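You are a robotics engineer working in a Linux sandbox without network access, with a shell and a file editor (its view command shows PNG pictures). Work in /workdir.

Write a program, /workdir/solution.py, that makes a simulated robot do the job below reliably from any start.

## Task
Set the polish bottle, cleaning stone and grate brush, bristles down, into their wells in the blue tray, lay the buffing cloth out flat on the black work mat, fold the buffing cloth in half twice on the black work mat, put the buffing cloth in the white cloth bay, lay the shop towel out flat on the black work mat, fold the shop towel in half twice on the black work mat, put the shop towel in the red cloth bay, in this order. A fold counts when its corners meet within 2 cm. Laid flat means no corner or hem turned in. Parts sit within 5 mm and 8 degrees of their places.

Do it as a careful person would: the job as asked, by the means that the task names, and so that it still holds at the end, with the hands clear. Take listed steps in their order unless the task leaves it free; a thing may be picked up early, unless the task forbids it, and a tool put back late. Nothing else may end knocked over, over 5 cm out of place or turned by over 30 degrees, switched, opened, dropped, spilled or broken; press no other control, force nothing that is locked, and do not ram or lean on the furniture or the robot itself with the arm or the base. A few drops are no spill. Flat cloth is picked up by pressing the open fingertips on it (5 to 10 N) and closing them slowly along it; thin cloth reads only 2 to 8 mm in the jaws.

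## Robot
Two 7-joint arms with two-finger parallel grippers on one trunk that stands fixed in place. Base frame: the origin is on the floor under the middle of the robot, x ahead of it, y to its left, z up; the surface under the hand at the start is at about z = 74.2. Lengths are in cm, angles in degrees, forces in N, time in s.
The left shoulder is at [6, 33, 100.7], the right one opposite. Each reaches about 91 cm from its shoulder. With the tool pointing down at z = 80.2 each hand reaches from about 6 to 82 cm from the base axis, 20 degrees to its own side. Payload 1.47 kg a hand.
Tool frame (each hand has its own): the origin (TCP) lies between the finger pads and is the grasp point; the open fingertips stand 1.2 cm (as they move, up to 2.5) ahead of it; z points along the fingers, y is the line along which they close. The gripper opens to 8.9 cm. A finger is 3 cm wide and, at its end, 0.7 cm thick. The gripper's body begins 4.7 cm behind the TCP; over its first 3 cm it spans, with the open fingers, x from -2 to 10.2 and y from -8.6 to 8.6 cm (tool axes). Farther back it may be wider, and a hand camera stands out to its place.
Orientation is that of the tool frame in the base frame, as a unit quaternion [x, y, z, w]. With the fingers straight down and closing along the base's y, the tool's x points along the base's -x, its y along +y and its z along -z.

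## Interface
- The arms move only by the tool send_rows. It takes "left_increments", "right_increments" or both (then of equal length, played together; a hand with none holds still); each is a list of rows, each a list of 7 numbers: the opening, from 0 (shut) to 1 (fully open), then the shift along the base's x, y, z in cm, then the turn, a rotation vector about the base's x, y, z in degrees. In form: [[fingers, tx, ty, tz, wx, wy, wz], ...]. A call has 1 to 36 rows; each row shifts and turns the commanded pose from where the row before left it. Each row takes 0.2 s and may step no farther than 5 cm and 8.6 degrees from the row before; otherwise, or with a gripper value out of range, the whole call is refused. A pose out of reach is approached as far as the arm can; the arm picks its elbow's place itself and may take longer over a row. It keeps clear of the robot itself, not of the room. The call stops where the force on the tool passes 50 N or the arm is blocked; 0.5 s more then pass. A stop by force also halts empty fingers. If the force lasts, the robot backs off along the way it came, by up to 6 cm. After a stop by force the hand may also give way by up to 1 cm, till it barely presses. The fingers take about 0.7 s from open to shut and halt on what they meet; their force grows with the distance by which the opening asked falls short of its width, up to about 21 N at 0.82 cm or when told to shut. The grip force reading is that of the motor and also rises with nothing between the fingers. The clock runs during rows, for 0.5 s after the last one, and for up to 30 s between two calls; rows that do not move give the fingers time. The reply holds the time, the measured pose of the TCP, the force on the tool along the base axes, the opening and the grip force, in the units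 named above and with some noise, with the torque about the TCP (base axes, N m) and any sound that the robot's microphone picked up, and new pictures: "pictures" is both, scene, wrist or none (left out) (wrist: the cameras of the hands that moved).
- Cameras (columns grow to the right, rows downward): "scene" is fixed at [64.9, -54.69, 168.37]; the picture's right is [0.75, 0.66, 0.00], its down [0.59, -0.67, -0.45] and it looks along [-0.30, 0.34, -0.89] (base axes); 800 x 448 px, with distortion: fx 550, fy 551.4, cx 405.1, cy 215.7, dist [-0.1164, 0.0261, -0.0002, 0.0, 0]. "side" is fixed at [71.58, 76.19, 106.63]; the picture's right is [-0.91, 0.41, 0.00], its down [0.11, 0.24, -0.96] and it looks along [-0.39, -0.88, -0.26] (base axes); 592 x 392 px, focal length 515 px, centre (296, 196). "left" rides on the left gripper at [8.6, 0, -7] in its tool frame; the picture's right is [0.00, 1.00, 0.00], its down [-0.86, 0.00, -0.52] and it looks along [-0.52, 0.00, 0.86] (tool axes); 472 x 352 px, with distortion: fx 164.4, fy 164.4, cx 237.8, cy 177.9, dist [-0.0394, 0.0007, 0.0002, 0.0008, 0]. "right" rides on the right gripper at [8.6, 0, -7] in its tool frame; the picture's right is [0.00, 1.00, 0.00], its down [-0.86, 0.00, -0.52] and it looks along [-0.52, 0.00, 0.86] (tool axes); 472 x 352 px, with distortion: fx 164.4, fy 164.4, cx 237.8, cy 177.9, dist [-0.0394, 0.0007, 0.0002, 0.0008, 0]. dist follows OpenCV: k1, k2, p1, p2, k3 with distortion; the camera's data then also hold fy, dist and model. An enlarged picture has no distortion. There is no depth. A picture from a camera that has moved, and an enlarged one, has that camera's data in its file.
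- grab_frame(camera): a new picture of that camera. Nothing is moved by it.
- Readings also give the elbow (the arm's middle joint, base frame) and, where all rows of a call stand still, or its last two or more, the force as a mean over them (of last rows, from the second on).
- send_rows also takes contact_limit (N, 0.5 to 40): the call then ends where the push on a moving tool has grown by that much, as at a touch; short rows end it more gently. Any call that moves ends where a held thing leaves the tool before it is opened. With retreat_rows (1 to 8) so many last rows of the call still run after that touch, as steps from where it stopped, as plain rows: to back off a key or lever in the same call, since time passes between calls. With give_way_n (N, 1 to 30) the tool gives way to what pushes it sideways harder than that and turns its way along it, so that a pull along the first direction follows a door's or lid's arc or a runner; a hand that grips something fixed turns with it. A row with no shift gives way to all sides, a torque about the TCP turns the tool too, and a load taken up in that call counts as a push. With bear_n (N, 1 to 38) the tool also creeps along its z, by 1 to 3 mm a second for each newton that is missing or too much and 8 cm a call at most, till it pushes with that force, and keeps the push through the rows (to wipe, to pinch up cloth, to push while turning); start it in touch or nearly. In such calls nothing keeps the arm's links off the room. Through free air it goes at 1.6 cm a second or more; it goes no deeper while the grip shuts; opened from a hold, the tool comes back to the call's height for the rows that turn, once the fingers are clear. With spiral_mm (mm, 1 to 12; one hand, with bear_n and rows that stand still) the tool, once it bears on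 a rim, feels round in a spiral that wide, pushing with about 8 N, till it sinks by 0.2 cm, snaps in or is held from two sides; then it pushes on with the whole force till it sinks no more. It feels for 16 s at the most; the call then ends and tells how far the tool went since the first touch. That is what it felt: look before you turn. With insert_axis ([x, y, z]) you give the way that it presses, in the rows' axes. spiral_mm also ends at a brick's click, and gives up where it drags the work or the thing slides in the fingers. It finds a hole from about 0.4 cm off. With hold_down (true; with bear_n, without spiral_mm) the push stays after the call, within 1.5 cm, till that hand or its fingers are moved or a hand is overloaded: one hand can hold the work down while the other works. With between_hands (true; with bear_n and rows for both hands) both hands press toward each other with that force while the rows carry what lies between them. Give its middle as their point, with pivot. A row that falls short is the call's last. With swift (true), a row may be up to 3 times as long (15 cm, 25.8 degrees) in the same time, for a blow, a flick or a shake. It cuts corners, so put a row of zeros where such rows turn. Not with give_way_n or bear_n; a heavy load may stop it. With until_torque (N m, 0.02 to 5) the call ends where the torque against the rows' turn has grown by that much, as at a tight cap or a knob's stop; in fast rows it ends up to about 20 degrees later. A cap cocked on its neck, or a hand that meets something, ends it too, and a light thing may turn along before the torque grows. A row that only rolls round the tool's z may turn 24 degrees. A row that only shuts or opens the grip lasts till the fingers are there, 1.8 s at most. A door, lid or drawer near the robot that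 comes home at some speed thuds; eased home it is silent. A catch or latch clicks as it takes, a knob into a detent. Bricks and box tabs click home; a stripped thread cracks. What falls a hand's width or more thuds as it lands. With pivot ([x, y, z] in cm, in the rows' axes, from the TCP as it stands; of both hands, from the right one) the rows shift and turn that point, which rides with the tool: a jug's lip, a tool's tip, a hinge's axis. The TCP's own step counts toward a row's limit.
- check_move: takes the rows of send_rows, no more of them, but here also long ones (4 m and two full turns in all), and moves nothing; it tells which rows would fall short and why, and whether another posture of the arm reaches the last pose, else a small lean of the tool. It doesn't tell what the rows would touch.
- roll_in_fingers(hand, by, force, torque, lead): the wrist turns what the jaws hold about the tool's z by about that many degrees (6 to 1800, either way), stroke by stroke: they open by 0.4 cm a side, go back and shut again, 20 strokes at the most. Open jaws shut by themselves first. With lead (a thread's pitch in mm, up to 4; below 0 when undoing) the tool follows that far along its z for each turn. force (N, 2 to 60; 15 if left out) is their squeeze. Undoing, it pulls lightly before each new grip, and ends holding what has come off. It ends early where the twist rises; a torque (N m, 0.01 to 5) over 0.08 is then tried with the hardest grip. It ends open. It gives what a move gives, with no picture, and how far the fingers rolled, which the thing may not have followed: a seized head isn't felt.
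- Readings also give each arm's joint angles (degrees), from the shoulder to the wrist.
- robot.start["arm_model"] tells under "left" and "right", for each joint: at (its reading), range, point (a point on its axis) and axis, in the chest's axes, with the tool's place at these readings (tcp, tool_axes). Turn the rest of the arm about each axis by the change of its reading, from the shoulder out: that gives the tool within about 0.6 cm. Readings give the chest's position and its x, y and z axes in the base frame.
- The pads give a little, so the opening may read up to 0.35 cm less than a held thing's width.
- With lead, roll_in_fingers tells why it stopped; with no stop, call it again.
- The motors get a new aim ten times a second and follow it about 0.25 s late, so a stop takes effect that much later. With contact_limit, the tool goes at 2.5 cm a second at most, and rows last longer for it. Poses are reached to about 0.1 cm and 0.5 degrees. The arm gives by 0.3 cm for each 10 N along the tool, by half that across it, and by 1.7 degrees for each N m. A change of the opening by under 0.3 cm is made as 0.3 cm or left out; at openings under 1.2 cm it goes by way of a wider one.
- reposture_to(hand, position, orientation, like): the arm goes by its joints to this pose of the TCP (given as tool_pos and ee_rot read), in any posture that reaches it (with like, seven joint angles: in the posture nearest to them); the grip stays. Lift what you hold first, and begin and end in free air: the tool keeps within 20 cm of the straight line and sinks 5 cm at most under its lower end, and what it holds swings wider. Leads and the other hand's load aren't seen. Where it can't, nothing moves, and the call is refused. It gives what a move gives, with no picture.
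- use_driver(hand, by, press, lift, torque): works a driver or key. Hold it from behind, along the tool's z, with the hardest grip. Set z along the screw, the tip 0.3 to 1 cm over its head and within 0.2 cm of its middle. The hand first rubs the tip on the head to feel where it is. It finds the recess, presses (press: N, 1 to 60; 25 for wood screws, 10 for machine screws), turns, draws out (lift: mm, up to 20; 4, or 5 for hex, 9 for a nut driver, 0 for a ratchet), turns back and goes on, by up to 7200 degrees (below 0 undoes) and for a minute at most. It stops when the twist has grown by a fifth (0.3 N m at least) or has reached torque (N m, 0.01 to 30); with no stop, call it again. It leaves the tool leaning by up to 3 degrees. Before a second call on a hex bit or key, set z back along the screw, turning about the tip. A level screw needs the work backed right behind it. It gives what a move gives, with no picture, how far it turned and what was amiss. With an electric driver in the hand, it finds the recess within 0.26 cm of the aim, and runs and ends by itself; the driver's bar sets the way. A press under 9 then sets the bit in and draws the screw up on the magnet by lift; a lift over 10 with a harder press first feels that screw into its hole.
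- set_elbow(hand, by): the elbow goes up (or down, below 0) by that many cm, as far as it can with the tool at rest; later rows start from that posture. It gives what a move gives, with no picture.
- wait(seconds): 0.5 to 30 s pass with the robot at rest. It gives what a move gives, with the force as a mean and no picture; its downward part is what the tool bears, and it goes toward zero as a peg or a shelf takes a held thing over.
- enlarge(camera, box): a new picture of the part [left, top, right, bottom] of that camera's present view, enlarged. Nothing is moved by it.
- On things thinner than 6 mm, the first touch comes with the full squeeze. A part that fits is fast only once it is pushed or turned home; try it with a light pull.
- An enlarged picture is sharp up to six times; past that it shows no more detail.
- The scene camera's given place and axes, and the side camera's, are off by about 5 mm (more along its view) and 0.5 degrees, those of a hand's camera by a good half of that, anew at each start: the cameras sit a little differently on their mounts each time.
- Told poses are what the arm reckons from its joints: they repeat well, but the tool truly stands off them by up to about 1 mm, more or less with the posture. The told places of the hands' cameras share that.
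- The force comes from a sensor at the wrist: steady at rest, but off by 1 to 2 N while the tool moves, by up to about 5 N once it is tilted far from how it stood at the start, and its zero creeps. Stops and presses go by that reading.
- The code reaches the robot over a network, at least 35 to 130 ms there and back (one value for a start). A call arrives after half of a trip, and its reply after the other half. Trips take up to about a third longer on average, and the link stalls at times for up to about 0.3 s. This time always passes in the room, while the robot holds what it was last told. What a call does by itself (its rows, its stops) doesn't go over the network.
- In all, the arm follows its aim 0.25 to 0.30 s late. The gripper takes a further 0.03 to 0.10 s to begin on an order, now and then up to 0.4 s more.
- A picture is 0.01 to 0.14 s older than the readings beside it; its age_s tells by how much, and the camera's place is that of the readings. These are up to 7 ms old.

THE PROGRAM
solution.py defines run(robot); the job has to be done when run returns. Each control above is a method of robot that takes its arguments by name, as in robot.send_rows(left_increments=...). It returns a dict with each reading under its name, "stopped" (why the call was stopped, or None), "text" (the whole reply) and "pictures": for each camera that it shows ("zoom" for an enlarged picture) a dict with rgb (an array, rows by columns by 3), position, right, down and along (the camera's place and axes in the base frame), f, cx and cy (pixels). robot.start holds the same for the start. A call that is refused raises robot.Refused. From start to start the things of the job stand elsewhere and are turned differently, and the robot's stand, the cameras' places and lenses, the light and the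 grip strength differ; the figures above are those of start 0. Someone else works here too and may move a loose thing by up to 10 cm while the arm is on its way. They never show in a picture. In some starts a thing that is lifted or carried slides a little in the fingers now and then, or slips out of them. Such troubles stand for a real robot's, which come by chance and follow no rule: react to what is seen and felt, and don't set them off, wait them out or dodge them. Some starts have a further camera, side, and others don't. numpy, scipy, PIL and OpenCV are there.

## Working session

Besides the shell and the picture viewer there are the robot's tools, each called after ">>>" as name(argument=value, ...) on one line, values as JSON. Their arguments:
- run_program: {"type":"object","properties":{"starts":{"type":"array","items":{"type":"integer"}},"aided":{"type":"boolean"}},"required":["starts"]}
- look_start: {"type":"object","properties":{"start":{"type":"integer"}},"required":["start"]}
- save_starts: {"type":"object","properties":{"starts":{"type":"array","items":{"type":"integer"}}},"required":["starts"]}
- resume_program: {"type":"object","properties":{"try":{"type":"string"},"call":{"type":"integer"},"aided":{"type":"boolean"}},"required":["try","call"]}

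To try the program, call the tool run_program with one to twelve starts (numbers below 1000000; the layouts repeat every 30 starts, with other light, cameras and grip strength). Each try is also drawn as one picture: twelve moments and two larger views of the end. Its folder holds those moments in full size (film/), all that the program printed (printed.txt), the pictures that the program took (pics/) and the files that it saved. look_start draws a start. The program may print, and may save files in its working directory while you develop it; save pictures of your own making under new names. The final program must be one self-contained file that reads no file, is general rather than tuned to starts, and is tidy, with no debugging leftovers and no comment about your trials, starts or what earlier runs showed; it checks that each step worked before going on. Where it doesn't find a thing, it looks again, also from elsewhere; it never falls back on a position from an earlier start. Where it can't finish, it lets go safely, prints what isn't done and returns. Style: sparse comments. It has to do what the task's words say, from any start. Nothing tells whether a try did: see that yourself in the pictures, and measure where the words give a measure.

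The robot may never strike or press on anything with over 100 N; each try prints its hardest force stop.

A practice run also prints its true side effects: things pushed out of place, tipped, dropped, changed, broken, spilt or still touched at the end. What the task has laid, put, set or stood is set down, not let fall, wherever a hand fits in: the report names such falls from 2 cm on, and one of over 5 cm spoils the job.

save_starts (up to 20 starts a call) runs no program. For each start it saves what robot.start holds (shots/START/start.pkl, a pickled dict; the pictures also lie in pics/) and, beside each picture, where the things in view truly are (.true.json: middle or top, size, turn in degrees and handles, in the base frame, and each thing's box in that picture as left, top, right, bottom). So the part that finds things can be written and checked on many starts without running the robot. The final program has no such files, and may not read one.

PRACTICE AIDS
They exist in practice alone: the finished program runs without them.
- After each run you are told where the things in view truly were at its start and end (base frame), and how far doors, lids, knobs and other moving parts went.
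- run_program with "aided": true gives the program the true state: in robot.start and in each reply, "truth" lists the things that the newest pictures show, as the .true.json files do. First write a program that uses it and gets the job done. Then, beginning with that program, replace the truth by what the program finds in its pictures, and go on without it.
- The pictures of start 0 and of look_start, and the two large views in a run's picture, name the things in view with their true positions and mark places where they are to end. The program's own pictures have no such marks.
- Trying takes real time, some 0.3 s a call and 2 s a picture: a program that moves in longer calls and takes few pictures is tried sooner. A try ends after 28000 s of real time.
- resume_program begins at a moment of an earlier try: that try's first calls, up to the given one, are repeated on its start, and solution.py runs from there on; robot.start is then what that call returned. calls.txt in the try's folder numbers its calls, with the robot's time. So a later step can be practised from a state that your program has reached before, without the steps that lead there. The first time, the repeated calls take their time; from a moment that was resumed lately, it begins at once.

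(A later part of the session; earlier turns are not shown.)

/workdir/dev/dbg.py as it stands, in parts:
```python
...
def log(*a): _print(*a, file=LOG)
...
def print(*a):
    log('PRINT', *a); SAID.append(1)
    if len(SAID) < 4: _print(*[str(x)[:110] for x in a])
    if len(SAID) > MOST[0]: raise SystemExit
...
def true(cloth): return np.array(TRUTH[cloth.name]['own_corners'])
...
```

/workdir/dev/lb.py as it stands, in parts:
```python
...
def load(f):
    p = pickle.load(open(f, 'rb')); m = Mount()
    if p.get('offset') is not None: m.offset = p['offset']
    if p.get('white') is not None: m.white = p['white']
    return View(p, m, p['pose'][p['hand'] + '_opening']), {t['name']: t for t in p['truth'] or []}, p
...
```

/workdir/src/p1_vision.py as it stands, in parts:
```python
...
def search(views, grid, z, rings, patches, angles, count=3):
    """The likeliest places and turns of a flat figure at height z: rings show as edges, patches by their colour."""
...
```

```bash
cd /workdir; cat src/p5_sheets.py src/p2_things.py; for r in 117 118 120; do python3 dev/tb.py $r green fold1,fold2 | cut -c1-150; done
```

```text
# ---------------------------------------------------------------- cloths as seen

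CLOTH = 27.8
NEAR_RIGHT, FAR_RIGHT, FAR_LEFT, NEAR_LEFT = range(4)
RIGHT, FAR = 0, 1
BITE = 3.4


@dataclass(eq=False)
class Cloth:
    """A cloth, and the allowances for how its fabric handles."""
    name: str
    tint: str
    bay: np.ndarray
    is_stiff: bool
    drift: float  # how far it wanders to the left as it is laid out
    trims: tuple  # where the first fold sets the right and the left corner, away from the robot and to the left of the lower ones
    bite: float  # the breadth of edge with which two layers buckle up together in a pinch
    bear: float  # the push for that pinch
    setback: float  # how far from the lower hems the second fold sets the upper ones
    packed: float  # the least opening of the jaws on all layers of a crease


CLOTHS = (Cloth('buffing cloth', 'yellow', WHITE_BAY, False, 1, ((.6, 0), (0, 0)), BITE, 6, .4, .22),
          Cloth('shop towel', 'green', RED_BAY, True, .1, ((.6, 1.2), (0, .6)), 2.7, 10, 0, .28))


def leftward(v):
    return vec(-v[1], v[0])


class Sheet:
    """A cloth's outline from above. Side k runs counter-clockwise from corner k to the next."""

    def __init__(self, rim, views, is_whole):
        self.rim, self.views, self.is_whole = rim, views, is_whole
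        self.area = cv2.contourArea(np.float32(rim))
        box = cv2.boxPoints(cv2.minAreaRect(np.float32(rim)))
        self.centre = vec(box.mean(0))
        tips = sorted(box, key=lambda p: (bearing(p - self.centre) + 180) % 360)
        for k in list(range(4)) * 3:
            tips[k] = rim[(rim @ leftward(tips[k - 1] - tips[(k + 1) % 4])).argmax()]
        self.tips = np.roll(tips, -np.argmin(np.sum(tips, 1)), 0)
        self.outs = np.array([-leftward(unit(self.tips[(k + 1) % 4] - self.tips[k])) for k in range(4)])
        self.corners = np.array([self.full_corner(k) for k in range(4)])
        self.sides = np.linalg.norm(np.roll(self.corners, -1, 0) - self.corners, axis=1)
        self.gaps = np.array([np.linalg.norm(rim - corner, axis=1).min() for corner in self.corners])

    def full_corner(self, k):
        """Where the corner would be if none of it were turned in."""
        near, outs = self.rim[np.linalg.norm(self.rim - self.tips[k], axis=1) < 5], self.outs[[k - 1, k]]
        return np.linalg.lstsq(outs, (near @ outs.T).max(0), rcond=.05)[0]

    def edge(self, place, out):
        """The outermost point of the cloth in front of a finger at this place."""
        ahead = self.rim[np.abs((self.rim - place) @ leftward(out)) < 1.2]
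        return place + out * ((ahead - place) @ out).max() if len(ahead) else place

    def ways_out(self, k):
        """The outward directions at corner k: across the near or far hem, and across the right or left one."""
        return self.outs[[(3, 0), (1, 0), (1, 2), (3, 2)][k], ]

    def measures(self, depth, width, play):
        """Whether it is a rectangle so deep, away from the robot, and so wide."""
        return np.abs(self.sides - (depth, width, depth, width)).max() < play and self.gaps.max() < play + .3

    def turned_in(self, slack):
        """The far corners that fall short by more than this slack or are blunt, with how far each should come out."""
        found = {}
        for k, side in ((FAR_RIGHT, 0), (FAR_LEFT, 2)):
            missing = np.clip(vec(CLOTH + .4 - self.sides[side], CLOTH - self.sides[1]), 0, (5, self.gaps[k] * 1.5))
            if missing[0] > slack or self.gaps[k] > .85:
                found[k] = (missing + .7 * max(self.gaps[k] - .5, 0)) @ self.ways_out(k)
        return found

    def bow(self):
        """How far the near hem lags behind the line between its corners, and where."""
        marks, out = np.linspace(self.corners[NEAR_RIGHT], self.corners[NEAR_LEFT], 11)[3:-3], self.outs[3]
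        return max((((mark - self.edge(mark, out)) @ out, self.edge(mark, out)) for mark in marks), key=lambda found: found[0])

    def is_flat(self):
        return self.measures(CLOTH + .5, CLOTH + .5, 1.25) and self.gaps.max() < 1.05 and self.area > 712


def find_sheet(cloth, views, grid, z):
    shown, weights = np.zeros(grid.shape), np.zeros(grid.shape)
    for view in views:
        rgb, seen = view.plan(grid, z)
        weight = seen / (((grid.xy - view.place[:2]) ** 2).sum(-1) + (view.place[2] - z) ** 2) ** 3
        shown, weights = shown + weight * colour(cloth.tint, rgb), weights + weight
    mask = cv2.morphologyEx(np.uint8(shown > .6 * weights), cv2.MORPH_CLOSE, np.ones((5, 5)))
    contours = cv2.findContours(mask, cv2.RETR_EXTERNAL, cv2.CHAIN_APPROX_NONE)[0]
    rim = max(contours, key=cv2.contourArea, default=None)
    if rim is None or cv2.contourArea(rim) * grid.cell ** 2 < 20:
        return None
    columns, rows = rim[:, 0].T
    is_whole = cv2.erode(np.uint8(weights > 0), np.ones((5, 5)))[rows, columns].all()
    return Sheet(grid.xy[rows, columns], views, is_whole)


def raised_corners(cloth, view, corner, ways):
    """Where the bright lines of up to two upturned edges, which run along ways[0], end; the clearer one comes first."""
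    steps = Grid((-7, -6), (3.5, 3.5), .04)
    rgb = view.sample(view.project(np.dstack([corner + steps.xy @ ways, np.full(steps.shape, MAT + 1.3)]))[0])
    glow = cv2.GaussianBlur(np.log(rgb[..., 1]), (0, 0), sigmaX=.7, sigmaY=2)
    ridge = (glow - np.maximum(np.roll(glow, 4, 1), np.roll(glow, -4, 1))) * (np.roll(colour(cloth.tint, rgb), 5, 1) > .2)
    merit = np.clip(ridge, 0, .09) - .027
    ends = []
    for _ in range(2):
        total = merit.copy()
        for row in range(1, len(total)):
            last = total[row - 1]
            total[row] += np.maximum(last, np.maximum(np.roll(last, 1), np.roll(last, -1)) - .012)
        row, column = np.unravel_index(total.argmax(), total.shape)
        if total.max() < 1:
            break
        ends.append(corner + steps.xy[row, column] @ ways)
        for row in range(row, -1, -1):
            column += total[row, max(column - 1, 0):column + 2].argmax() - (column > 0)
            merit[row, max(column - 5, 0):column + 6] = -.027
    return ends


def shadow_lines(glow):
    """Where edges of cloth that run down the rows cast their thin shadows."""
    glow = cv2.GaussianBlur(glow, (0, 0), sigmaX=.7, sigmaY=3)
    drop = np.roll(glow, 2, 1) - np.minimum(np.roll(glow, -1, 1), np.roll(glow, -2, 1))
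    drop -= .03 + np.maximum(np.roll(glow, 6, 1) - np.roll(glow, 2, 1), 0)
    drop[:, :7] = 0
    labels = cv2.connectedComponents(np.uint8(drop > 0))[1]
    return (labels > 0) & (np.bincount(labels.ravel(), drop.ravel())[labels] > 2)


def stepped_corners(cloth, view, corner, ways):
    """A packet's corners along these ways from the given one: the top layer's, and those that stand out to the side and at the hems."""
    steps = Grid((-8, -8), (2.5, 2.5), .04)
    rgb = view.sample(view.project(np.dstack([corner + steps.xy @ ways, np.full(steps.shape, MAT + .8)]))[0])
    glow, shown = np.log(rgb[..., :2].sum(-1)), colour(cloth.tint, cv2.GaussianBlur(rgb, (0, 0), 1)) > .5
    plain = cv2.erode(np.uint8(shown & ~shadow_lines(glow) & ~shadow_lines(glow.T.copy()).T), np.ones((19, 19)))
    labels = cv2.connectedComponents(plain, connectivity=4)[1]
    inmost = np.bincount(labels[:50, :50].ravel(), minlength=2)[1:]
    if not inmost.any():
        return np.zeros((3, 2))
    face = steps.xy[labels == 1 + inmost.argmax()] + .5
    body = steps.xy[cv2.morphologyEx(np.uint8(shown), cv2.MORPH_OPEN, np.ones((3, 3))) > 0]
    return np.array([points[(points @ way).argmax()] for points, way in ((face, (1, 1)), (body, (.6, 1)), (body, (1, .45)))])


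def best_stroke(corners, follow, rise):
    """The stroke on a packet's top that brings its corners closest, which follow it by these shares and stand so high."""
    strokes = Grid((-2, -2), (2.1, 2.1), .2).xy.reshape(-1, 2)
    return min(strokes, key=lambda s: widest_gap(np.c_[corners + np.outer(follow, s), rise]) + .04 * norm(s))


def widest_gap(points):
    return np.linalg.norm(points[:, None] - points, axis=-1).max()


def room_within(points, pose, size):
    """How far these points keep inside a rectangle."""
    return (size / 2 - np.abs((points - pose.place[:2]) @ pose.axes[:2, :2])).min()
class Part:
    """A part's own frame lies in its middle, x along its length, z up when it stands as it should."""

    def __init__(self, name, size, well, model, tint, grip_height):
        self.name, self.size, self.well, self.model = name, vec(size), vec(well), model
        self.tint, self.grip_height = tint, grip_height

    def resting(self, xy, angle, lie, floor=MAT):
        axes = turn(0, 0, angle) @ turn(LIES[lie])
        return Pose(vec(xy, floor + np.abs(axes[2]) @ self.size / 2), axes)

    def length(self, pose):
        """Its longest level edge, as a vector."""
        return max(pose.axes.T * self.size[:, None], key=lambda a: norm(a[:2]))

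    def width(self, pose, yaw):
        """Its width between the fingers of a hand at this yaw."""
        return self.size[1] if self is BOTTLE else np.abs(tool_axes(yaw)[:, 1] @ pose.axes) @ self.size


LIES = {'upright': (0, 0, 0), 'side': (90, 0, 0), 'end': (0, 90, 0), 'back': (180, 0, 0)}
BOTTLE = Part('polish bottle', (3.8, 3.8, 11.9), (-12.78, 9.58), Model([
    layers((circle(1.15), 4.25), (circle(1.15), 5.95)),
    layers((circle(1.75), -5.95), (circle(1.9), -5.7), (circle(1.9), 2.7), (circle(1.7), 3.5), (circle(1.1), 4.2))]), 'blue', 7.6)
STONE = Part('cleaning stone', (7.1, 3.1, 4.2), (-4.08, 9.58), Model(faces=box_faces(7.05, 3.05, 4.2)), 'grey', 4.2)
BRUSH = Part('grate brush', (14.1, 2.9, 3.8), (9.42, 9.58), Model([
    layers((rectangle(14.1, 2.2), -.3), (rectangle(14.1, 2.9), .1), (rectangle(14.1, 2.9), 1.5), (rectangle(14.1, 2.2), 1.9))]), 'tan', 4.2)
PARTS = (BOTTLE, STONE, BRUSH)
WELL_RIMS = [circle(1.97, BOTTLE.well, 24), rectangle(7.27, 3.3, STONE.well), rectangle(14.3, 3.1, BRUSH.well)]
WELLS = Model(rings=[layers((rim, 0)) for rim in WELL_RIMS])
TRAY_RIM = rectangle(36.4, 25.2)
TRAY_HULL = layers((TRAY_RIM, TABLE - STRIP), (TRAY_RIM, 0), (rectangle(36.4, 18.8, (0, -3.2)), TRAY_TOP - STRIP))
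MAT_RIM = rectangle(36, 33.6)
WORK_MAT = Model(rings=[layers((MAT_RIM, 0))], spacing=1)
WHITE_BAY, RED_BAY, BAY_SIZE = vec(-9, -3.2), vec(9, -3.2), vec(17.6, 18)


def figures(part):
    """For each way a part can lie: its height above the floor, edges and colours as seen from above, and the turns to try."""
    half, whole = np.arange(0, 180, 7.5), np.arange(0, 360, 7.5)
    if part is BOTTLE:
        stripes = [(rectangle(1.3, 1.6, (5.1, 0)), 'blue'), (rectangle(.6, 1.6, (3.6, 0)), 'white'),
                   (rectangle(.5, 2.4, (2.3, 0)), 'blue'), (rectangle(6, 2.4, (-2, 0)), 'white')]
        return {'upright': (11.9, [circle(1.15, sides=6)], [(circle(.8), 'blue')], [0]), 'end': (3.3, [], stripes, whole)}
    if part is STONE:
        return {lie: (z, [rectangle(a, b)], [(rectangle(a - 1.4, b - 1.4), 'grey')], half)
                for lie, (a, b, z) in {'upright': (7.1, 3.1, 4.2), 'side': (7.1, 4.2, 3.1), 'end': (4.2, 3.1, 7.1)}.items()}
    block = rectangle(14.1, 2.2, (0, -.8))
    return {'upright': (3.6, [rectangle(14.1, 2.9)], [(rectangle(13, 2), 'tan')], half),
            'side': (2.6, [block], [(rectangle(13, 1.4, (0, -.8)), 'tan')], whole),
            'back': (2, [rectangle(14.1, 2.9)], [(rectangle(13, 2.9), 'tan')], half),
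            'end': (14.1, [rectangle(2.2, 2.9, (.8, 0))], [(rectangle(1.6, 2.2, (.8, 0)), 'tan')], whole)}


 0 1:[-0.7,0.8,0.9][1.3,1.0,1.1] fol(-10,8,5|-3,3,1|-13,7)1.5
 1 1:[-0.4,0.2,1.3][0.2,0.5,1.1] fol(15,-10,4|13,-3,0|7,-6)1.8
 2 1:[-0.3,0.2,1.2][0.6,0.7,1.1] fol(-10,8,4|-7,10,2|-5,11)1.3
 3 1:[-0.3,0.3,1.1][0.5,0.6,1.0] fol(-9,12,1|-8,14,-2|-7,4)1.6
 4 1:[0.2,0.5,1.3][0.7,0.5,1.2] fol(-7,3,6|-8,12,-2|6,-12)3.1
 7 1:[-0.7,0.7,1.2][0.8,1.0,1.2] fol(-4,-3,5|6,-1,0|-10,8)1.9
 8 1:[0.0,0.2,1.3][0.2,0.4,1.1] fol(4,2,6|2,7,0|5,-1)0.9
 9 1:[-0.8,1.0,1.0][0.5,1.2,1.1] fol(-22,8,2|4,-6,0|-6,11)3.0
10 1:[-0.5,0.5,1.2][0.9,0.8,1.2] fol(-12,-2,5|-3,-4,2|-12,5)1.3
11 1:[1.4,0.4,1.4][0.3,-0.4,0.8] fol(-23,31,-2|-45,15,-2|-11,13)4.7
14 1:[0.0,0.1,1.1][0.4,0.4,1.1] fol(5,14,0|-6,28,-2|6,-6)3.6
15 1:[1.3,0.1,1.4][2.0,-0.1,1.6] fol(-14,1,15|-28,12,1|-7,9)3.0
 0 1:[0.0,0.6,1.0][1.1,0.5,1.1] fol(-7,4,3|-2,-1,2|-13,3)1.3 fol(-19,10,3|-9,13,-1|-7,4)2.2
 1 1:[-0.2,0.3,1.3][-0.2,-1.6,0.3] fol(-7,4,16|-9,18,14|-4,-1)2.5
 2 1:[-0.1,0.5,1.0][1.0,0.7,1.1] fol(-7,4,4|-2,4,0|-12,6)1.3
 3 1:[0.2,0.5,1.1][0.8,0.5,1.1] fol(-5,9,1|-4,4,2|-10,4)1.1
 5
 6 1:[0.0,0.3,1.1][0.7,0.6,1.1] fol(-3,14,3|-6,12,1|-9,6)1.5
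 8 1:[-1.0,1.1,0.8][0.6,0.9,1.1] fol(-6,0,5|1,-2,1|-11,4)1.3
 9 1:[-0.2,0.7,1.2][0.9,0.6,1.1] fol(-7,3,5|1,0,1|-11,4)1.3
12
13 1:[-0.1,0.5,1.1][1.0,0.8,1.2] fol(0,0,5|2,1,1|-10,7)1.3
16 1:[-0.8,0.9,1.1][0.1,0.7,1.2] fol(-11,13,4|4,14,-1|-7,16)1.7
17 1:[0.1,0.5,1.0][0.9,0.3,1.1] fol(-3,2,4|0,-3,2|-8,2)0.9
18 1:[-0.4,0.7,1.0][1.2,1.0,1.1] fol(-6,5,2|1,0,1|-12,6)1.4 fol(11,0,1|5,1,1|-9,6)2.1
19 1:[-1.2,1.5,1.6][-0.2,0.9,1.2] fol(-21,-7,15|-8,-15,5|-1,9)2.7 fol(-36,-1,15|-30,-4,3|-13,13)3.9
20
21 1:[-1.3,1.0,0.8][0.4,0.8,0.9] fol(-10,11,3|10,3,0|-6,9)2.2
22 1:[-0.4,0.8,1.0][1.0,1.0,1.1] fol(-18,5,4|-2,-2,2|-13,6)1.9 fol(-28,6,5|-13,3,5|-12,6)2.9
23 1:[-0.5,0.7,1.0][1.0,0.8,1.2] fol(-7,5,4|-2,2,0|-16,8)1.8 fol(-42,5,3|-37,3,3|-21,8)4.2
24 1:[-0.6,0.8,1.1][1.1,1.0,1.1] fol(-4,2,4|6,-4,0|-12,7)2.1
25 1:[-0.3,0.4,1.1][0.7,0.7,1.2] fol(-7,6,3|-4,9,0|1,-1)1.1
26 1:[-0.5,0.6,1.2][0.6,0.8,1.1] fol(-3,2,4|1,-2,2|-10,5)1.3
27 1:[-0.1,0.3,1.2][0.3,0.6,1.2] fol(-3,4,4|0,7,1|-2,7)0.7
28 1:[-1.2,1.1,0.8][0.8,0.7,1.2] fol(-2,-18,5|7,-13,0|-11,3)2.4
29 1:[-0.3,0.4,1.2][0.8,0.7,1.1] fol(0,10,1|1,12,-1|0,-1)1.3
```

```bash
cd /workdir; python3 - <<'E'
import glob,re,json
n=0
for f in sorted(glob.glob('runs/1[01]*_start*/log.txt')+glob.glob('runs/120_start*/log.txt')+glob.glob('runs/09*_start*/log.txt')):
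    L=open(f).read().split('\n'); last=None; k=0; true=''
    for l in L:
        if l.startswith('pack ('): k=0; name=l
        if l.startswith('spread ('): last='S'; k+=1
        if l.startswith('      true [['): true=l.strip()[:92]
        if l.startswith(' -> inspect') and last=='S':
            last=None; n+=1
            m=re.search(r'sides \[(.*?)\] gaps \[(.*?)\]',l)
            if not m: continue
            s=[float(x) for x in m[1].split()]; g=[float(x) for x in m[2].split()]
            if (g[0]>.8 or g[3]>.8 or min(s[0],s[2])<24.8) and k<=2: print(f[5:-8],name[6:10],k,s,g,true)
print(n)
import numpy as np
for i in range(30):
    ts={}
    for f in glob.glob(f'shots/{i}/pics/*.true.json'):
        d=json.load(open(f)); d=d if isinstance(d,list) else d.get('things',d)
        for t in d: ts[t['name']]=t
    if i==20: print(list(ts)); print([t for k,t in ts.items() if 'carton' in k or 'towel' in k])
E
```

```text
Traceback (most recent call last):
  File "<stdin>", line 14, in <module>
NameError: name 'name' is not defined
```

```bash
cd /workdir; python3 - <<'E'
import glob,re,json
n=0
for f in sorted(glob.glob('runs/1[01]*_start*/log.txt')+glob.glob('runs/120_start*/log.txt')+glob.glob('runs/09*_start*/log.txt')):
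    L=open(f).read().split('\n'); last=None; k=0; true=''; name='pack (????'
    for l in L:
        if l.startswith('pack ('): k=0; name=l
        if l.startswith('spread ('): last='S'; k+=1
        if l.startswith('      true [['): true=l.strip()[:92]
        if l.startswith(' -> inspect') and last=='S':
            last=None; n+=1
            m=re.search(r'sides \[(.*?)\] gaps \[(.*?)\]',l)
            if not m: continue
            s=[float(x) for x in m[1].split()]; g=[float(x) for x in m[2].split()]
            if (g[0]>.8 or g[3]>.8 or min(s[0],s[2])<24.8) and k<=2: print(f[5:-8],name[6:10],k,s,g,true)
print(n)
import numpy as np
for i in range(30):
    ts={}
    for f in glob.glob(f'shots/{i}/pics/*.true.json'):
        d=json.load(open(f)); d=d if isinstance(d,list) else d.get('things',d)
        for t in d: ts[t['name']]=t
    if i==20: print(list(ts)); print([t for k,t in ts.items() if 'carton' in k or 'towel' in k])
E
```

```text
092_start7 ???? 2 [26.92, 27.76, 26.87, 27.47] [1.14, 0.52, 0.43, 0.38] true [[36.7,3.5,74.3],[38.1,-23.4,74.3],[63.4,-24.0,74.3],[63.0,3.6,74.3]] d [26.9 25.3 27.6
096_start1 buff 2 [8.85, 14.32, 11.62, 13.07] [0.56, 1.35, 1.04, 1.05] true [[44.0,-6.7,74.3],[39.9,-5.2,75.1],[40.7,-5.5,74.3],[43.3,-6.1,74.5]] d [4.4 1.2 2.7 0.
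096_start4 buff 2 [13.78, 28.67, 13.8, 27.99] [1.31, 0.7, 0.57, 0.26] true [[50.7,5.3,74.3],[50.1,-21.2,74.3],[52.2,-22.8,76.3],[52.2,4.3,75.5]] d [26.5  3.3 27.1
097_start0 shop 2 [15.68, 15.27, 14.34, 14.23] [0.57, 0.65, 1.26, 0.27] true [[27.7,3.4,74.3],[28.6,4.7,74.8],[26.9,5.1,74.3],[27.0,3.1,74.3]] d [1.7 1.8 2.  0.8 1.
099_start25 shop 1 [23.87, 27.19, 26.86, 28.0] [0.16, 0.99, 0.67, 0.4] true [[41.0,11.1,74.3],[44.3,-16.1,74.7],[67.0,-12.9,76.3],[67.9,12.1,74.3]] d [27.4 23.  25
099_start25 shop 2 [26.35, 27.52, 24.37, 27.76] [1.6, 1.21, 0.38, 0.38] true [[45.6,13.1,74.3],[47.2,-13.9,74.5],[70.8,-12.5,74.5],[68.4,14.2,74.4]] d [27.  23.6 26
104_start18 shop 2 [25.97, 27.85, 23.85, 28.14] [0.15, 0.58, 0.61, 0.28] true [[39.0,15.9,74.3],[38.7,-12.0,74.7],[61.3,-11.9,75.5],[59.5,15.0,74.5]] d [27.9 22.6 27
104_start25 shop 1 [23.25, 27.21, 27.8, 27.62] [0.23, 1.11, 0.67, 0.37] true [[42.0,12.0,74.3],[46.5,-14.9,74.6],[66.9,-12.4,75.3],[68.7,14.0,74.3]] d [27.3 20.6 26
104_start9 shop 1 [23.55, 26.75, 26.57, 25.78] [1.9, 0.39, 0.65, 0.48] true [[34.5,17.1,74.3],[40.0,-8.4,74.6],[59.1,-7.3,76.8],[60.5,19.0,74.3]] d [26.1 19.3 26.5
104_start9 shop 2 [25.21, 27.27, 26.31, 26.98] [1.33, 0.46, 0.39, 0.42] true [[34.6,17.6,74.3],[40.3,-8.8,74.6],[63.3,-6.9,74.6],[60.5,20.2,74.3]] d [27.  23.1 27.2
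111_start2 shop 1 [25.39, 27.81, 23.98, 28.13] [0.17, 0.6, 0.39, 0.25] true [[35.2,19.5,74.3],[35.2,-8.3,74.6],[57.3,-6.4,76.2],[56.0,19.6,75.3]] d [27.8 22.2 26. 
111_start9 shop 1 [28.49, 27.24, 27.01, 26.99] [1.33, 1.0, 0.5, 0.16] true [[33.5,19.1,74.3],[34.9,-7.8,74.3],[61.1,-7.1,74.3],[60.2,19.2,74.3]] d [26.9 26.2 26.3
115_start10 shop 1 [24.18, 27.43, 26.46, 26.52] [1.35, 0.63, 0.34, 0.42] true [[36.6,13.5,74.3],[41.7,-12.6,74.6],[63.1,-12.2,74.7],[62.7,15.1,74.4]] d [26.6 21.4 27
115_start10 shop 2 [27.36, 27.66, 23.09, 28.0] [0.12, 0.35, 0.25, 0.14] true [[41.8,19.0,74.1],[36.6,-8.2,74.6],[63.2,-11.8,74.4],[64.6,15.6,74.3]] d [27.7 26.8 27.
115_start14 shop 1 [24.03, 27.7, 27.11, 27.29] [0.41, 0.26, 0.47, 0.35] true [[36.3,8.5,74.3],[40.9,-18.2,74.6],[63.2,-16.9,75.9],[62.9,10.0,74.3]] d [27.1 22.4 26.
115_start14 shop 2 [24.69, 27.51, 24.99, 25.7] [1.12, 0.25, 0.5, 0.5] true [[39.7,11.6,74.3],[40.8,-14.4,74.6],[62.4,-17.2,76.0],[64.0,9.7,74.3]] d [26.  21.8 27.
115_start15 shop 1 [26.39, 27.76, 23.7, 27.6] [0.32, 1.47, 1.1, 0.17] true [[34.6,45.1,74.1],[27.8,18.0,74.4],[53.4,15.8,74.1],[55.7,42.6,74.1]] d [27.9 25.7 26.9
115_start15 shop 2 [23.27, 27.58, 26.12, 27.2] [0.46, 0.38, 0.76, 0.1] true [[37.3,17.8,74.3],[37.7,-9.8,74.4],[59.4,-11.3,74.3],[62.1,15.5,74.3]] d [27.6 21.8 26.
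115_start2 shop 1 [27.48, 27.38, 25.03, 26.01] [0.94, 0.9, 0.44, 0.31] true [[36.1,17.8,74.3],[37.0,-8.2,74.6],[62.3,-7.1,74.3],[60.5,19.9,74.3]] d [26.  25.3 27.1
115_start3 shop 1 [21.23, 28.82, 25.58, 27.35] [0.3, 0.13, 0.45, 0.33] true [[42.7,10.4,74.3],[46.9,-16.2,74.6],[67.0,-10.8,74.3],[66.3,15.0,74.3]] d [26.9 20.8 25
115_start3 shop 2 [18.94, 28.6, 24.48, 27.72] [0.22, 0.73, 1.07, 0.28] true [[43.6,11.1,74.3],[48.9,-15.6,74.6],[67.0,-11.0,74.3],[65.0,14.5,74.3]] d [27.2 18.7 25
116_start10 shop 1 [28.89, 27.52, 26.52, 24.97] [1.07, 1.49, 0.31, 0.21] true [[36.4,14.3,74.3],[39.5,-11.0,74.3],[64.5,-11.5,74.4],[62.9,14.7,74.3]] d [25.5 25.  26
116_start10 shop 2 [27.14, 28.15, 27.02, 27.15] [0.82, 0.23, 0.49, 0.21] true [[36.1,15.8,74.3],[37.6,-11.1,75.4],[63.0,-12.2,74.3],[62.8,15.6,74.4]] d [27.  25.4 27
116_start9 shop 1 [25.13, 26.64, 27.62, 27.52] [1.41, 1.04, 0.5, 0.34] true [[35.5,18.6,74.3],[37.1,-6.7,75.3],[61.7,-6.1,74.8],[62.5,19.7,74.3]] d [25.4 24.6 25.8
117_start9 shop 1 [29.22, 27.69, 26.66, 20.88] [1.88, 1.88, 0.51, 0.22] true [[33.5,18.7,74.3],[39.2,-4.8,74.4],[60.7,-7.1,74.3],[60.2,19.2,74.4]] d [24.2 21.6 26.3
117_start9 shop 2 [25.6, 27.79, 26.82, 27.3] [0.88, 1.03, 0.32, 0.33] true [[33.5,20.5,74.3],[36.6,-6.5,74.6],[60.3,-6.3,74.3],[60.1,20.4,74.4]] d [27.2 23.7 26.7
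118_start12 shop 1 [22.51, 28.47, 24.52, 27.8] [0.23, 0.21, 0.92, 0.32] true [[38.6,13.7,74.3],[40.4,-13.6,74.6],[57.5,-11.9,75.4],[58.9,15.6,75.4]] d [27.4 17.2 27
118_start12 shop 2 [22.8, 28.45, 24.51, 28.11] [0.14, 0.5, 1.17, 0.25] true [[39.4,14.6,74.3],[40.6,-13.2,74.6],[58.6,-11.8,75.4],[59.8,15.6,74.6]] d [27.8 18.1 27
120_start19 shop 1 [26.61, 27.14, 27.02, 27.79] [1.73, 0.67, 0.32, 0.37] true [[28.4,9.8,74.3],[31.3,-17.1,74.3],[55.3,-16.9,74.3],[55.2,9.7,74.3]] d [27.1 24.  26.6
120_start19 shop 2 [27.58, 26.99, 26.99, 28.19] [1.61, 0.89, 0.2, 0.34] true [[28.3,9.8,74.3],[31.6,-16.7,74.3],[56.1,-16.6,74.3],[55.2,9.7,74.3]] d [26.7 24.5 26.3
120_start20 shop 1 [21.32, 26.6, 18.08, 26.94] [0.63, 0.34, 0.23, 0.19] true [[52.4,39.4,74.1],[40.7,15.9,74.2],[62.0,9.8,74.1],[69.9,34.3,74.1]] d [26.3 22.2 25.7 
120_start20 shop 2 [24.46, 27.86, 27.1, 27.86] [1.58, 0.14, 0.57, 0.31] true [[28.6,3.8,74.3],[34.0,-21.9,74.3],[55.5,-21.4,74.3],[55.1,5.5,74.3]] d [26.3 21.5 26.9
520
['polish bottle', 'cleaning stone', 'grate brush', 'buffing cloth', 'black work mat', 'white cloth bay', 'shop towel', 'red cloth bay', 'care kit tray']
[{'name': 'shop towel', 'centre': [55.9, 24.6, 74.8], 'corners': [[52.1, 39.4, 75.3], [40.7, 15.8, 74.2], [62.0, 9.8, 74.1], [69.9, 34.3, 74.1]], 'top_z': 76.9, 'own_corners': [[52.4, 39.4, 74.1], [40.7, 15.8, 74.2], [62.0, 9.8, 74.1], [69.9, 34.3, 74.1]], 'lies_open': 0.61, 'box': [226, 111, 366, 221]}]
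```

```bash
cd /workdir; for r in 120_start19 117_start9 116_start10 118_start12; do echo == $r; awk '/^pack \(shop/{p=1} p' runs/$r/log.txt | grep ' -> inspect\|      true\|^spread\|^iron\|^unroll\|^draw_\|^first_fold\|^fetch' | awk '/^first_fold/{print; exit} {print}' | awk '!/      true/{if(t)print t; t=""; print; next} {t=$0}' | cut -c1-170 | grep -v '^spread.*area\|^iron.*area\|^unroll.*area' | head -24; done; grep -n 'look right' runs/120_start19/log.txt | sed -n 20,40p | tr '\n' ' '
```

```text
== 120_start19
      true [[48.4,42.2,74.1],[43.6,16.5,74.1],[65.8,16.5,74.1],[66.6,42.2,74.1]] d [26.1 22.2 25.7 18.2 31.  34.5] open 0.6 top 76.9
 -> inspect [area 437 corners [[43.7, 16.0], [65.1, 15.5], [66.3, 42.3], [47.8, 42.1]] sides [21.47 26.76 18.46 26.44] gaps [0.67 0.43 0.3  0.13]]
fetch ([area 437 corners [[43.7, 16.0], [65.1, 15.5], [66.3, 42.3], [47.8, 42.1]] sides [21.47 26.76 18.46 26.44] gaps [0.67 0.43 0.3  0.13]])
      true [[44.6,38.1,74.1],[27.5,16.5,74.2],[55.1,10.8,74.1],[61.3,36.4,74.1]] d [27.5 28.2 26.3 16.8 29.2 39.2] open 0.87 top 75.9
 -> inspect [area 632 corners [[27.4, 16.6], [54.7, 10.4], [61.1, 36.3], [40.2, 40.8]] sides [28.05 26.69 21.31 27.45] gaps [0.44 0.42 0.12 0.23]]
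      true [[28.4,9.8,74.3],[31.3,-17.1,74.3],[55.3,-16.9,74.3],[55.2,9.7,74.3]] d [27.1 24.  26.6 26.8 37.9 35.9] open 0.95 top 76.8
 -> inspect [area 716 corners [[29.1, -18.0], [55.7, -17.7], [55.1, 9.5], [28.1, 9.8]] sides [26.61 27.14 27.02 27.79] gaps [1.73 0.67 0.32 0.37]]
      true [[28.3,9.8,74.3],[31.6,-16.7,74.3],[56.1,-16.6,74.3],[55.2,9.7,74.3]] d [26.7 24.5 26.3 26.9 38.3 35.4] open 0.95 top 76.2
 -> inspect [area 718 corners [[29.1, -18.3], [56.7, -17.4], [55.0, 9.6], [28.0, 9.9]] sides [27.58 26.99 26.99 28.19] gaps [1.61 0.89 0.2  0.34]]
      true [[28.3,9.8,74.3],[31.6,-16.7,74.3],[56.7,-17.0,74.3],[55.2,9.7,74.3]] d [26.7 25.1 26.7 26.9 39.  35.4] open 0.96 top 76.2
 -> inspect [area 720 corners [[29.1, -18.3], [57.0, -17.2], [54.9, 9.6], [28.0, 9.7]] sides [27.97 26.87 26.94 28.07] gaps [1.49 0.58 0.3  0.21]]
      true [[26.9,10.0,74.3],[29.6,-16.6,74.3],[56.0,-17.1,74.3],[55.0,10.2,74.3]] d [26.7 26.4 27.3 28.1 39.8 36.9] open 1.0 top 75.0
 -> inspect [area 764 corners [[28.0, -18.3], [56.3, -17.4], [55.0, 10.2], [26.6, 10.0]] sides [28.31 27.63 28.42 28.28] gaps [0.9  0.47 0.36 0.36]]
first_fold ([area 764 corners [[28.0, -18.3], [56.3, -17.4], [55.0, 10.2], [26.6, 10.0]] sides [28.31 27.63 28.42 28.28] gaps [0.9  0.47 0.36 0.36]])
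== 117_start9
      true [[51.3,49.6,74.1],[52.5,23.3,74.2],[74.0,28.2,74.1],[69.1,53.6,74.1]] d [26.3 22.1 25.9 18.2 31.2 34.5] open 0.6 top 76.8
 -> inspect [area 434 corners [[53.0, 23.1], [73.7, 27.0], [69.1, 53.4], [51.5, 49.6]] sides [21.06 26.83 17.97 26.52] gaps [0.47 0.27 0.29 0.2 ]]
fetch ([area 434 corners [[53.0, 23.1], [73.7, 27.0], [69.1, 53.4], [51.5, 49.6]] sides [21.06 26.83 17.97 26.52] gaps [0.47 0.27 0.29 0.2 ]])
      true [[40.6,50.6,74.1],[35.8,23.5,74.3],[63.9,20.8,74.1],[67.4,47.0,74.1]] d [27.5 28.2 26.4 27.  37.8 39.4] open 0.97 top 75.0
 -> inspect [area 705 corners [[36.0, 23.6], [63.6, 20.2], [67.4, 46.6], [40.9, 50.4]] sides [27.83 26.61 26.78 27.26] gaps [0.28 0.47 0.2  0.21]]
fetch ([area 705 corners [[36.0, 23.6], [63.6, 20.2], [67.4, 46.6], [40.9, 50.4]] sides [27.83 26.61 26.78 27.26] gaps [0.28 0.47 0.2  0.21]])
      true [[33.5,50.5,74.1],[27.4,23.6,74.3],[55.4,20.8,74.1],[60.1,45.5,74.1]] d [27.6 28.1 25.1 27.1 36.9 39.4] open 0.96 top 75.5
 -> inspect [area 699 corners [[27.6, 23.7], [55.4, 19.5], [60.0, 45.1], [33.8, 50.3]] sides [28.12 26.07 26.7  27.3 ] gaps [0.27 0.27 0.2  0.11]]
fetch ([area 699 corners [[27.6, 23.7], [55.4, 19.5], [60.0, 45.1], [33.8, 50.3]] sides [28.12 26.07 26.7  27.3 ] gaps [0.27 0.27 0.2  0.11]])
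      true [[33.4,50.4,74.1],[27.5,23.5,74.3],[50.4,21.4,74.1],[60.2,44.3,74.1]] d [27.5 23.  24.9 27.5 33.6 38.8] open 0.91 top 76.7
 -> inspect [area 664 corners [[27.7, 23.6], [50.1, 19.4], [60.7, 43.9], [33.7, 50.3]] sides [22.74 26.73 27.74 27.39] gaps [0.28 0.67 0.69 0.27]]
fetch ([area 664 corners [[27.7, 23.6], [50.1, 19.4], [60.7, 43.9], [33.7, 50.3]] sides [22.74 26.73 27.74 27.39] gaps [0.28 0.67 0.69 0.27]])
      true [[33.4,50.4,74.1],[27.5,23.5,74.3],[49.2,21.3,74.3],[60.0,43.6,74.1]] d [27.5 21.8 24.8 27.5 33.1 38.2] open 0.89 top 76.4
 -> inspect [area 648 corners [[27.7, 23.6], [48.9, 19.2], [60.5, 43.3], [33.7, 50.3]] sides [21.62 26.72 27.75 27.38] gaps [0.19 0.73 0.68 0.26]]
      true [[33.5,18.7,74.3],[39.2,-4.8,74.4],[60.7,-7.1,74.3],[60.2,19.2,74.4]] d [24.2 21.6 26.3 26.7 37.5 31.9] open 0.88 top 77.1
 -> inspect [area 662 corners [[32.9, -2.2], [61.3, -8.9], [60.2, 18.8], [33.6, 18.7]] sides [29.22 27.69 26.66 20.88] gaps [1.88 1.88 0.51 0.22]]
      true [[33.5,20.5,74.3],[36.6,-6.5,74.6],[60.3,-6.3,74.3],[60.1,20.4,74.4]] d [27.2 23.7 26.7 26.6 37.9 35.7] open 0.96 top 76.0
 -> inspect [area 714 corners [[35.4, -6.7], [61.0, -7.6], [60.1, 20.2], [33.3, 20.5]] sides [25.6  27.79 26.82 27.3 ] gaps [0.88 1.03 0.32 0.33]]
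      true [[34.1,19.5,74.3],[36.2,-7.6,74.6],[61.0,-6.9,74.4],[60.1,20.4,74.3]] d [27.2 24.8 27.3 26.  37.7 36.8] open 0.94 top 75.7
 -> inspect [area 729 corners [[36.0, -8.1], [62.9, -7.4], [60.7, 20.1], [33.9, 19.6]] sides [26.85 27.58 26.73 27.8 ] gaps [0.38 0.34 0.52 0.36]]
      true [[32.8,19.7,74.3],[34.8,-8.1,74.7],[60.7,-6.4,74.3],[60.7,20.5,74.3]] d [27.9 26.  26.9 27.9 38.2 38.6] open 0.99 top 75.7
 -> inspect [area 755 corners [[34.5, -8.4], [62.1, -7.1], [61.0, 20.3], [32.7, 19.7]] sides [27.65 27.37 28.27 28.15] gaps [0.15 0.22 0.47 0.28]]
first_fold ([area 755 corners [[34.5, -8.4], [62.1, -7.1], [61.0, 20.3], [32.7, 19.7]] sides [27.65 27.37 28.27 28.15] gaps [0.15 0.22 0.47 0.28]])
== 116_start10
      true [[55.5,47.7,74.1],[53.2,21.6,74.2],[75.3,23.6,74.1],[73.8,49.3,74.1]] d [26.2 22.2 25.7 18.4 31.2 34.5] open 0.61 top 77.6
 -> inspect [area 439 corners [[53.4, 21.3], [74.9, 22.8], [73.6, 49.4], [55.5, 48.0]] sides [21.5  26.66 18.17 26.78] gaps [0.5  0.23 0.26 0.32]]
fetch ([area 439 corners [[53.4, 21.3], [74.9, 22.8], [73.6, 49.4], [55.5, 48.0]] sides [21.5  26.66 18.17 26.78] gaps [0.5  0.23 0.26 0.32]])
      true [[52.6,44.1,74.1],[37.0,21.7,74.2],[64.4,16.3,74.1],[69.7,43.3,74.1]] d [27.3 27.9 27.5 17.1 30.2 39.2] open 0.88 top 75.9
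 -> inspect [area 641 corners [[36.9, 21.8], [64.4, 16.5], [69.7, 43.2], [48.4, 46.5]] sides [27.94 27.21 21.56 27.25] gaps [0.55 0.21 0.23 0.21]]
fetch ([area 641 corners [[36.9, 21.8], [64.4, 16.5], [69.7, 43.2], [48.4, 46.5]] sides [27.94 27.21 21.56 27.25] gaps [0.55 0.21 0.23 0.21]])
      true [[46.5,42.7,74.1],[28.9,21.7,74.3],[56.4,15.8,74.1],[63.1,40.9,74.1]] d [27.4 28.1 26.  16.7 28.7 39.2] open 0.87 top 75.9
 -> inspect [area 638 corners [[28.7, 21.8], [56.5, 15.0], [63.0, 40.8], [42.3, 45.7]] sides [28.54 26.62 21.31 27.44] gaps [0.52 0.41 0.2  0.19]]
      true [[36.4,14.3,74.3],[39.5,-11.0,74.3],[64.5,-11.5,74.4],[62.9,14.7,74.3]] d [25.5 25.  26.2 26.5 38.1 34.8] open 0.93 top 77.3
 -> inspect [area 704 corners [[36.3, -10.7], [65.1, -13.0], [63.0, 14.4], [36.5, 14.2]] sides [28.89 27.52 26.52 24.97] gaps [1.07 1.49 0.31 0.21]]
      true [[36.4,14.3,74.3],[39.5,-11.0,74.3],[64.5,-11.9,74.3],[62.9,14.7,74.3]] d [25.5 25.  26.6 26.5 38.4 34.8] open 0.93 top 77.3
 -> inspect [area 703 corners [[36.2, -10.6], [64.8, -13.1], [63.0, 14.5], [36.4, 14.3]] sides [28.77 27.59 26.51 24.93] gaps [1.16 1.06 0.31 0.15]]
      true [[36.4,14.3,74.3],[39.5,-11.0,74.3],[64.7,-12.4,74.3],[62.9,14.7,74.3]] d [25.5 25.2 27.2 26.5 38.9 34.8] open 0.93 top 77.3
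 -> inspect [area 706 corners [[36.3, -10.6], [65.1, -13.3], [63.0, 14.5], [36.4, 14.3]] sides [28.9  27.79 26.52 24.88] gaps [1.07 0.88 0.32 0.15]]
      true [[35.0,14.4,74.3],[39.8,-10.9,74.4],[64.5,-12.3,74.3],[63.0,15.3,74.3]] d [25.8 24.7 27.6 28.  39.8 35. ] open 0.98 top 76.1
 -> inspect [area 735 corners [[37.0, -10.6], [64.9, -13.3], [63.3, 15.0], [35.0, 14.5]] sides [28.1  28.31 28.34 25.12] gaps [1.27 1.01 0.28 0.28]]
      true [[36.1,15.8,74.3],[37.6,-11.1,75.4],[63.0,-12.2,74.3],[62.8,15.6,74.4]] d [27.  25.4 27.8 26.7 38.8 36.7] open 0.96 top 76.0
 -> inspect [area 732 corners [[36.1, -11.4], [63.2, -12.9], [63.1, 15.2], [36.1, 15.8]] sides [27.14 28.15 27.02 27.15] gaps [0.82 0.23 0.49 0.21]]
      true [[34.7,16.1,74.3],[36.0,-11.7,75.0],[63.1,-11.8,74.3],[62.5,16.0,74.3]] d [27.8 27.1 27.8 27.8 39.8 38.3] open 1.0 top 75.2
 -> inspect [area 765 corners [[35.5, -12.0], [63.3, -12.3], [63.1, 15.6], [34.6, 15.9]] sides [27.89 27.89 28.43 27.95] gaps [0.2  0.46 0.36 0.24]]
first_fold ([area 765 corners [[35.5, -12.0], [63.3, -12.3], [63.1, 15.6], [34.6, 15.9]] sides [27.89 27.89 28.43 27.95] gaps [0.2  0.46 0.36 0.24]])
== 118_start12
      true [[55.1,46.2,74.1],[56.8,20.1,74.2],[78.2,25.4,74.1],[72.8,50.6,74.1]] d [26.2 22.  25.8 18.2 31.1 34.4] open 0.6 top 76.9
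 -> inspect [area 435 corners [[57.4, 19.9], [78.2, 24.4], [72.6, 50.9], [55.0, 46.3]] sides [21.28 27.05 18.19 26.54] gaps [0.69 0.32 0.41 0.31]]
fetch ([area 435 corners [[57.4, 19.9], [78.2, 24.4], [72.6, 50.9], [55.0, 46.3]] sides [21.28 27.05 18.19 26.54] gaps [0.69 0.32 0.41 0.31]])
      true [[53.2,43.9,74.1],[40.2,19.9,74.3],[68.0,17.6,74.1],[70.2,45.0,74.1]] d [27.3 27.9 27.5 17.  30.2 39.1] open 0.88 top 75.9
 -> inspect [area 641 corners [[40.0, 20.2], [67.9, 18.0], [70.3, 45.0], [48.6, 45.8]] sides [27.98 27.13 21.63 27.02] gaps [0.62 0.23 0.32 0.19]]
fetch ([area 641 corners [[40.0, 20.2], [67.9, 18.0], [70.3, 45.0], [48.6, 45.8]] sides [27.98 27.13 21.63 27.02] gaps [0.62 0.23 0.32 0.19]])
      true [[46.3,42.2,74.1],[30.3,20.1,74.3],[58.1,15.8,74.1],[63.0,41.5,74.1]] d [27.3 28.1 26.2 16.7 28.9 39.1] open 0.87 top 75.9
 -> inspect [area 636 corners [[30.1, 20.2], [58.1, 15.2], [62.8, 41.4], [41.9, 44.8]] sides [28.45 26.67 21.23 27.27] gaps [0.57 0.58 0.2  0.24]]
fetch ([area 636 corners [[30.1, 20.2], [58.1, 15.2], [62.8, 41.4], [41.9, 44.8]] sides [28.45 26.67 21.23 27.27] gaps [0.57 0.58 0.2  0.24]])
      true [[46.3,42.2,74.1],[30.2,20.2,74.4],[56.0,15.8,74.1],[62.8,41.3,74.1]] d [27.3 26.2 26.4 16.5 28.1 38.8] open 0.86 top 75.9
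 -> inspect [area 624 corners [[30.0, 20.3], [55.4, 14.8], [62.9, 41.3], [41.9, 45.1]] sides [26.04 27.59 21.4  27.52] gaps [0.58 1.07 0.39 0.22]]
      true [[38.6,13.7,74.3],[40.4,-13.6,74.6],[57.5,-11.9,75.4],[58.9,15.6,75.4]] d [27.4 17.2 27.5 20.4 31.8 34.6] open 0.83 top 75.6
 -> inspect [area 624 corners [[40.2, -13.9], [62.7, -13.0], [62.8, 15.5], [38.4, 13.8]] sides [22.51 28.47 24.52 27.8 ] gaps [0.23 0.21 0.92 0.32]]
      true [[39.4,14.6,74.3],[40.6,-13.2,74.6],[58.6,-11.8,75.4],[59.8,15.6,74.6]] d [27.8 18.1 27.4 20.4 32.7 34.6] open 0.82 top 75.8
 -> inspect [area 639 corners [[40.5, -13.5], [63.3, -13.0], [63.6, 15.5], [39.1, 14.6]] sides [22.8  28.45 24.51 28.11] gaps [0.14 0.5  1.17 0.25]]
      true [[40.7,14.8,74.3],[40.8,-13.0,74.6],[59.6,-12.4,75.2],[61.7,15.2,74.6]] d [27.8 18.8 27.7 21.  33.1 35.1] open 0.86 top 75.8
 -> inspect [area 653 corners [[40.7, -13.3], [64.4, -13.3], [65.0, 15.2], [40.4, 14.9]] sides [23.78 28.53 24.64 28.21] gaps [0.21 0.29 0.76 0.23]]
      true [[40.8,13.5,74.3],[43.4,-14.2,74.6],[65.8,-12.5,75.5],[62.8,15.0,74.6]] d [27.8 22.5 27.7 22.1 36.1 35.1] open 0.86 top 75.7
 -> inspect [area 671 corners [[43.2, -14.5], [68.7, -12.6], [65.9, 15.1], [40.5, 13.6]] sides [25.54 27.88 25.44 28.22] gaps [0.15 0.29 0.69 0.29]]
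      true [[39.0,13.5,74.3],[41.5,-14.4,74.6],[63.3,-12.9,74.8],[61.6,14.9,74.5]] d [28.  21.9 27.9 22.6 35.9 35.5] open 0.89 top 75.8
 -> inspect [area 682 corners [[41.3, -14.7], [66.2, -13.2], [64.7, 15.1], [38.8, 13.6]] sides [25.   28.29 25.95 28.42] gaps [0.22 0.35 0.78 0.27]]
      true [[39.2,13.7,74.3],[42.8,-13.7,74.6],[60.1,-12.1,74.5],[61.3,14.7,74.7]] d [27.6 17.4 26.8 22.1 33.2 33.9] open 0.83 top 76.0
 -> inspect [area 629 corners [[42.0, -13.9], [64.3, -13.1], [64.6, 14.7], [38.9, 13.7]] sides [22.32 27.81 25.67 27.79] gaps [0.56 0.43 0.76 0.28]]
      true [[40.3,15.3,74.3],[41.4,-12.7,74.6],[61.6,-11.6,74.5],[61.9,14.9,76.0]] d [28.  20.2 26.5 21.7 34.3 34.4] open 0.86 top 76.0
284:   #110 look right 305:   #124 look right 316:   #127 look right 341:   #143 look right 352:   #150 look right 360:   #153 look right 367:   #156 look right 369:   #158 look right 378:   #160 look right 394:   #172 look right 399:   #175 look right 407:   #180 look right 415:   #185 look right 424:   #188 look right 434:   #196 look right 445:   #204 look right 452:   #207 look right 485:   #220 look right 506:   #235 look right 511:   #237 look right 536:   #256 look right 
```

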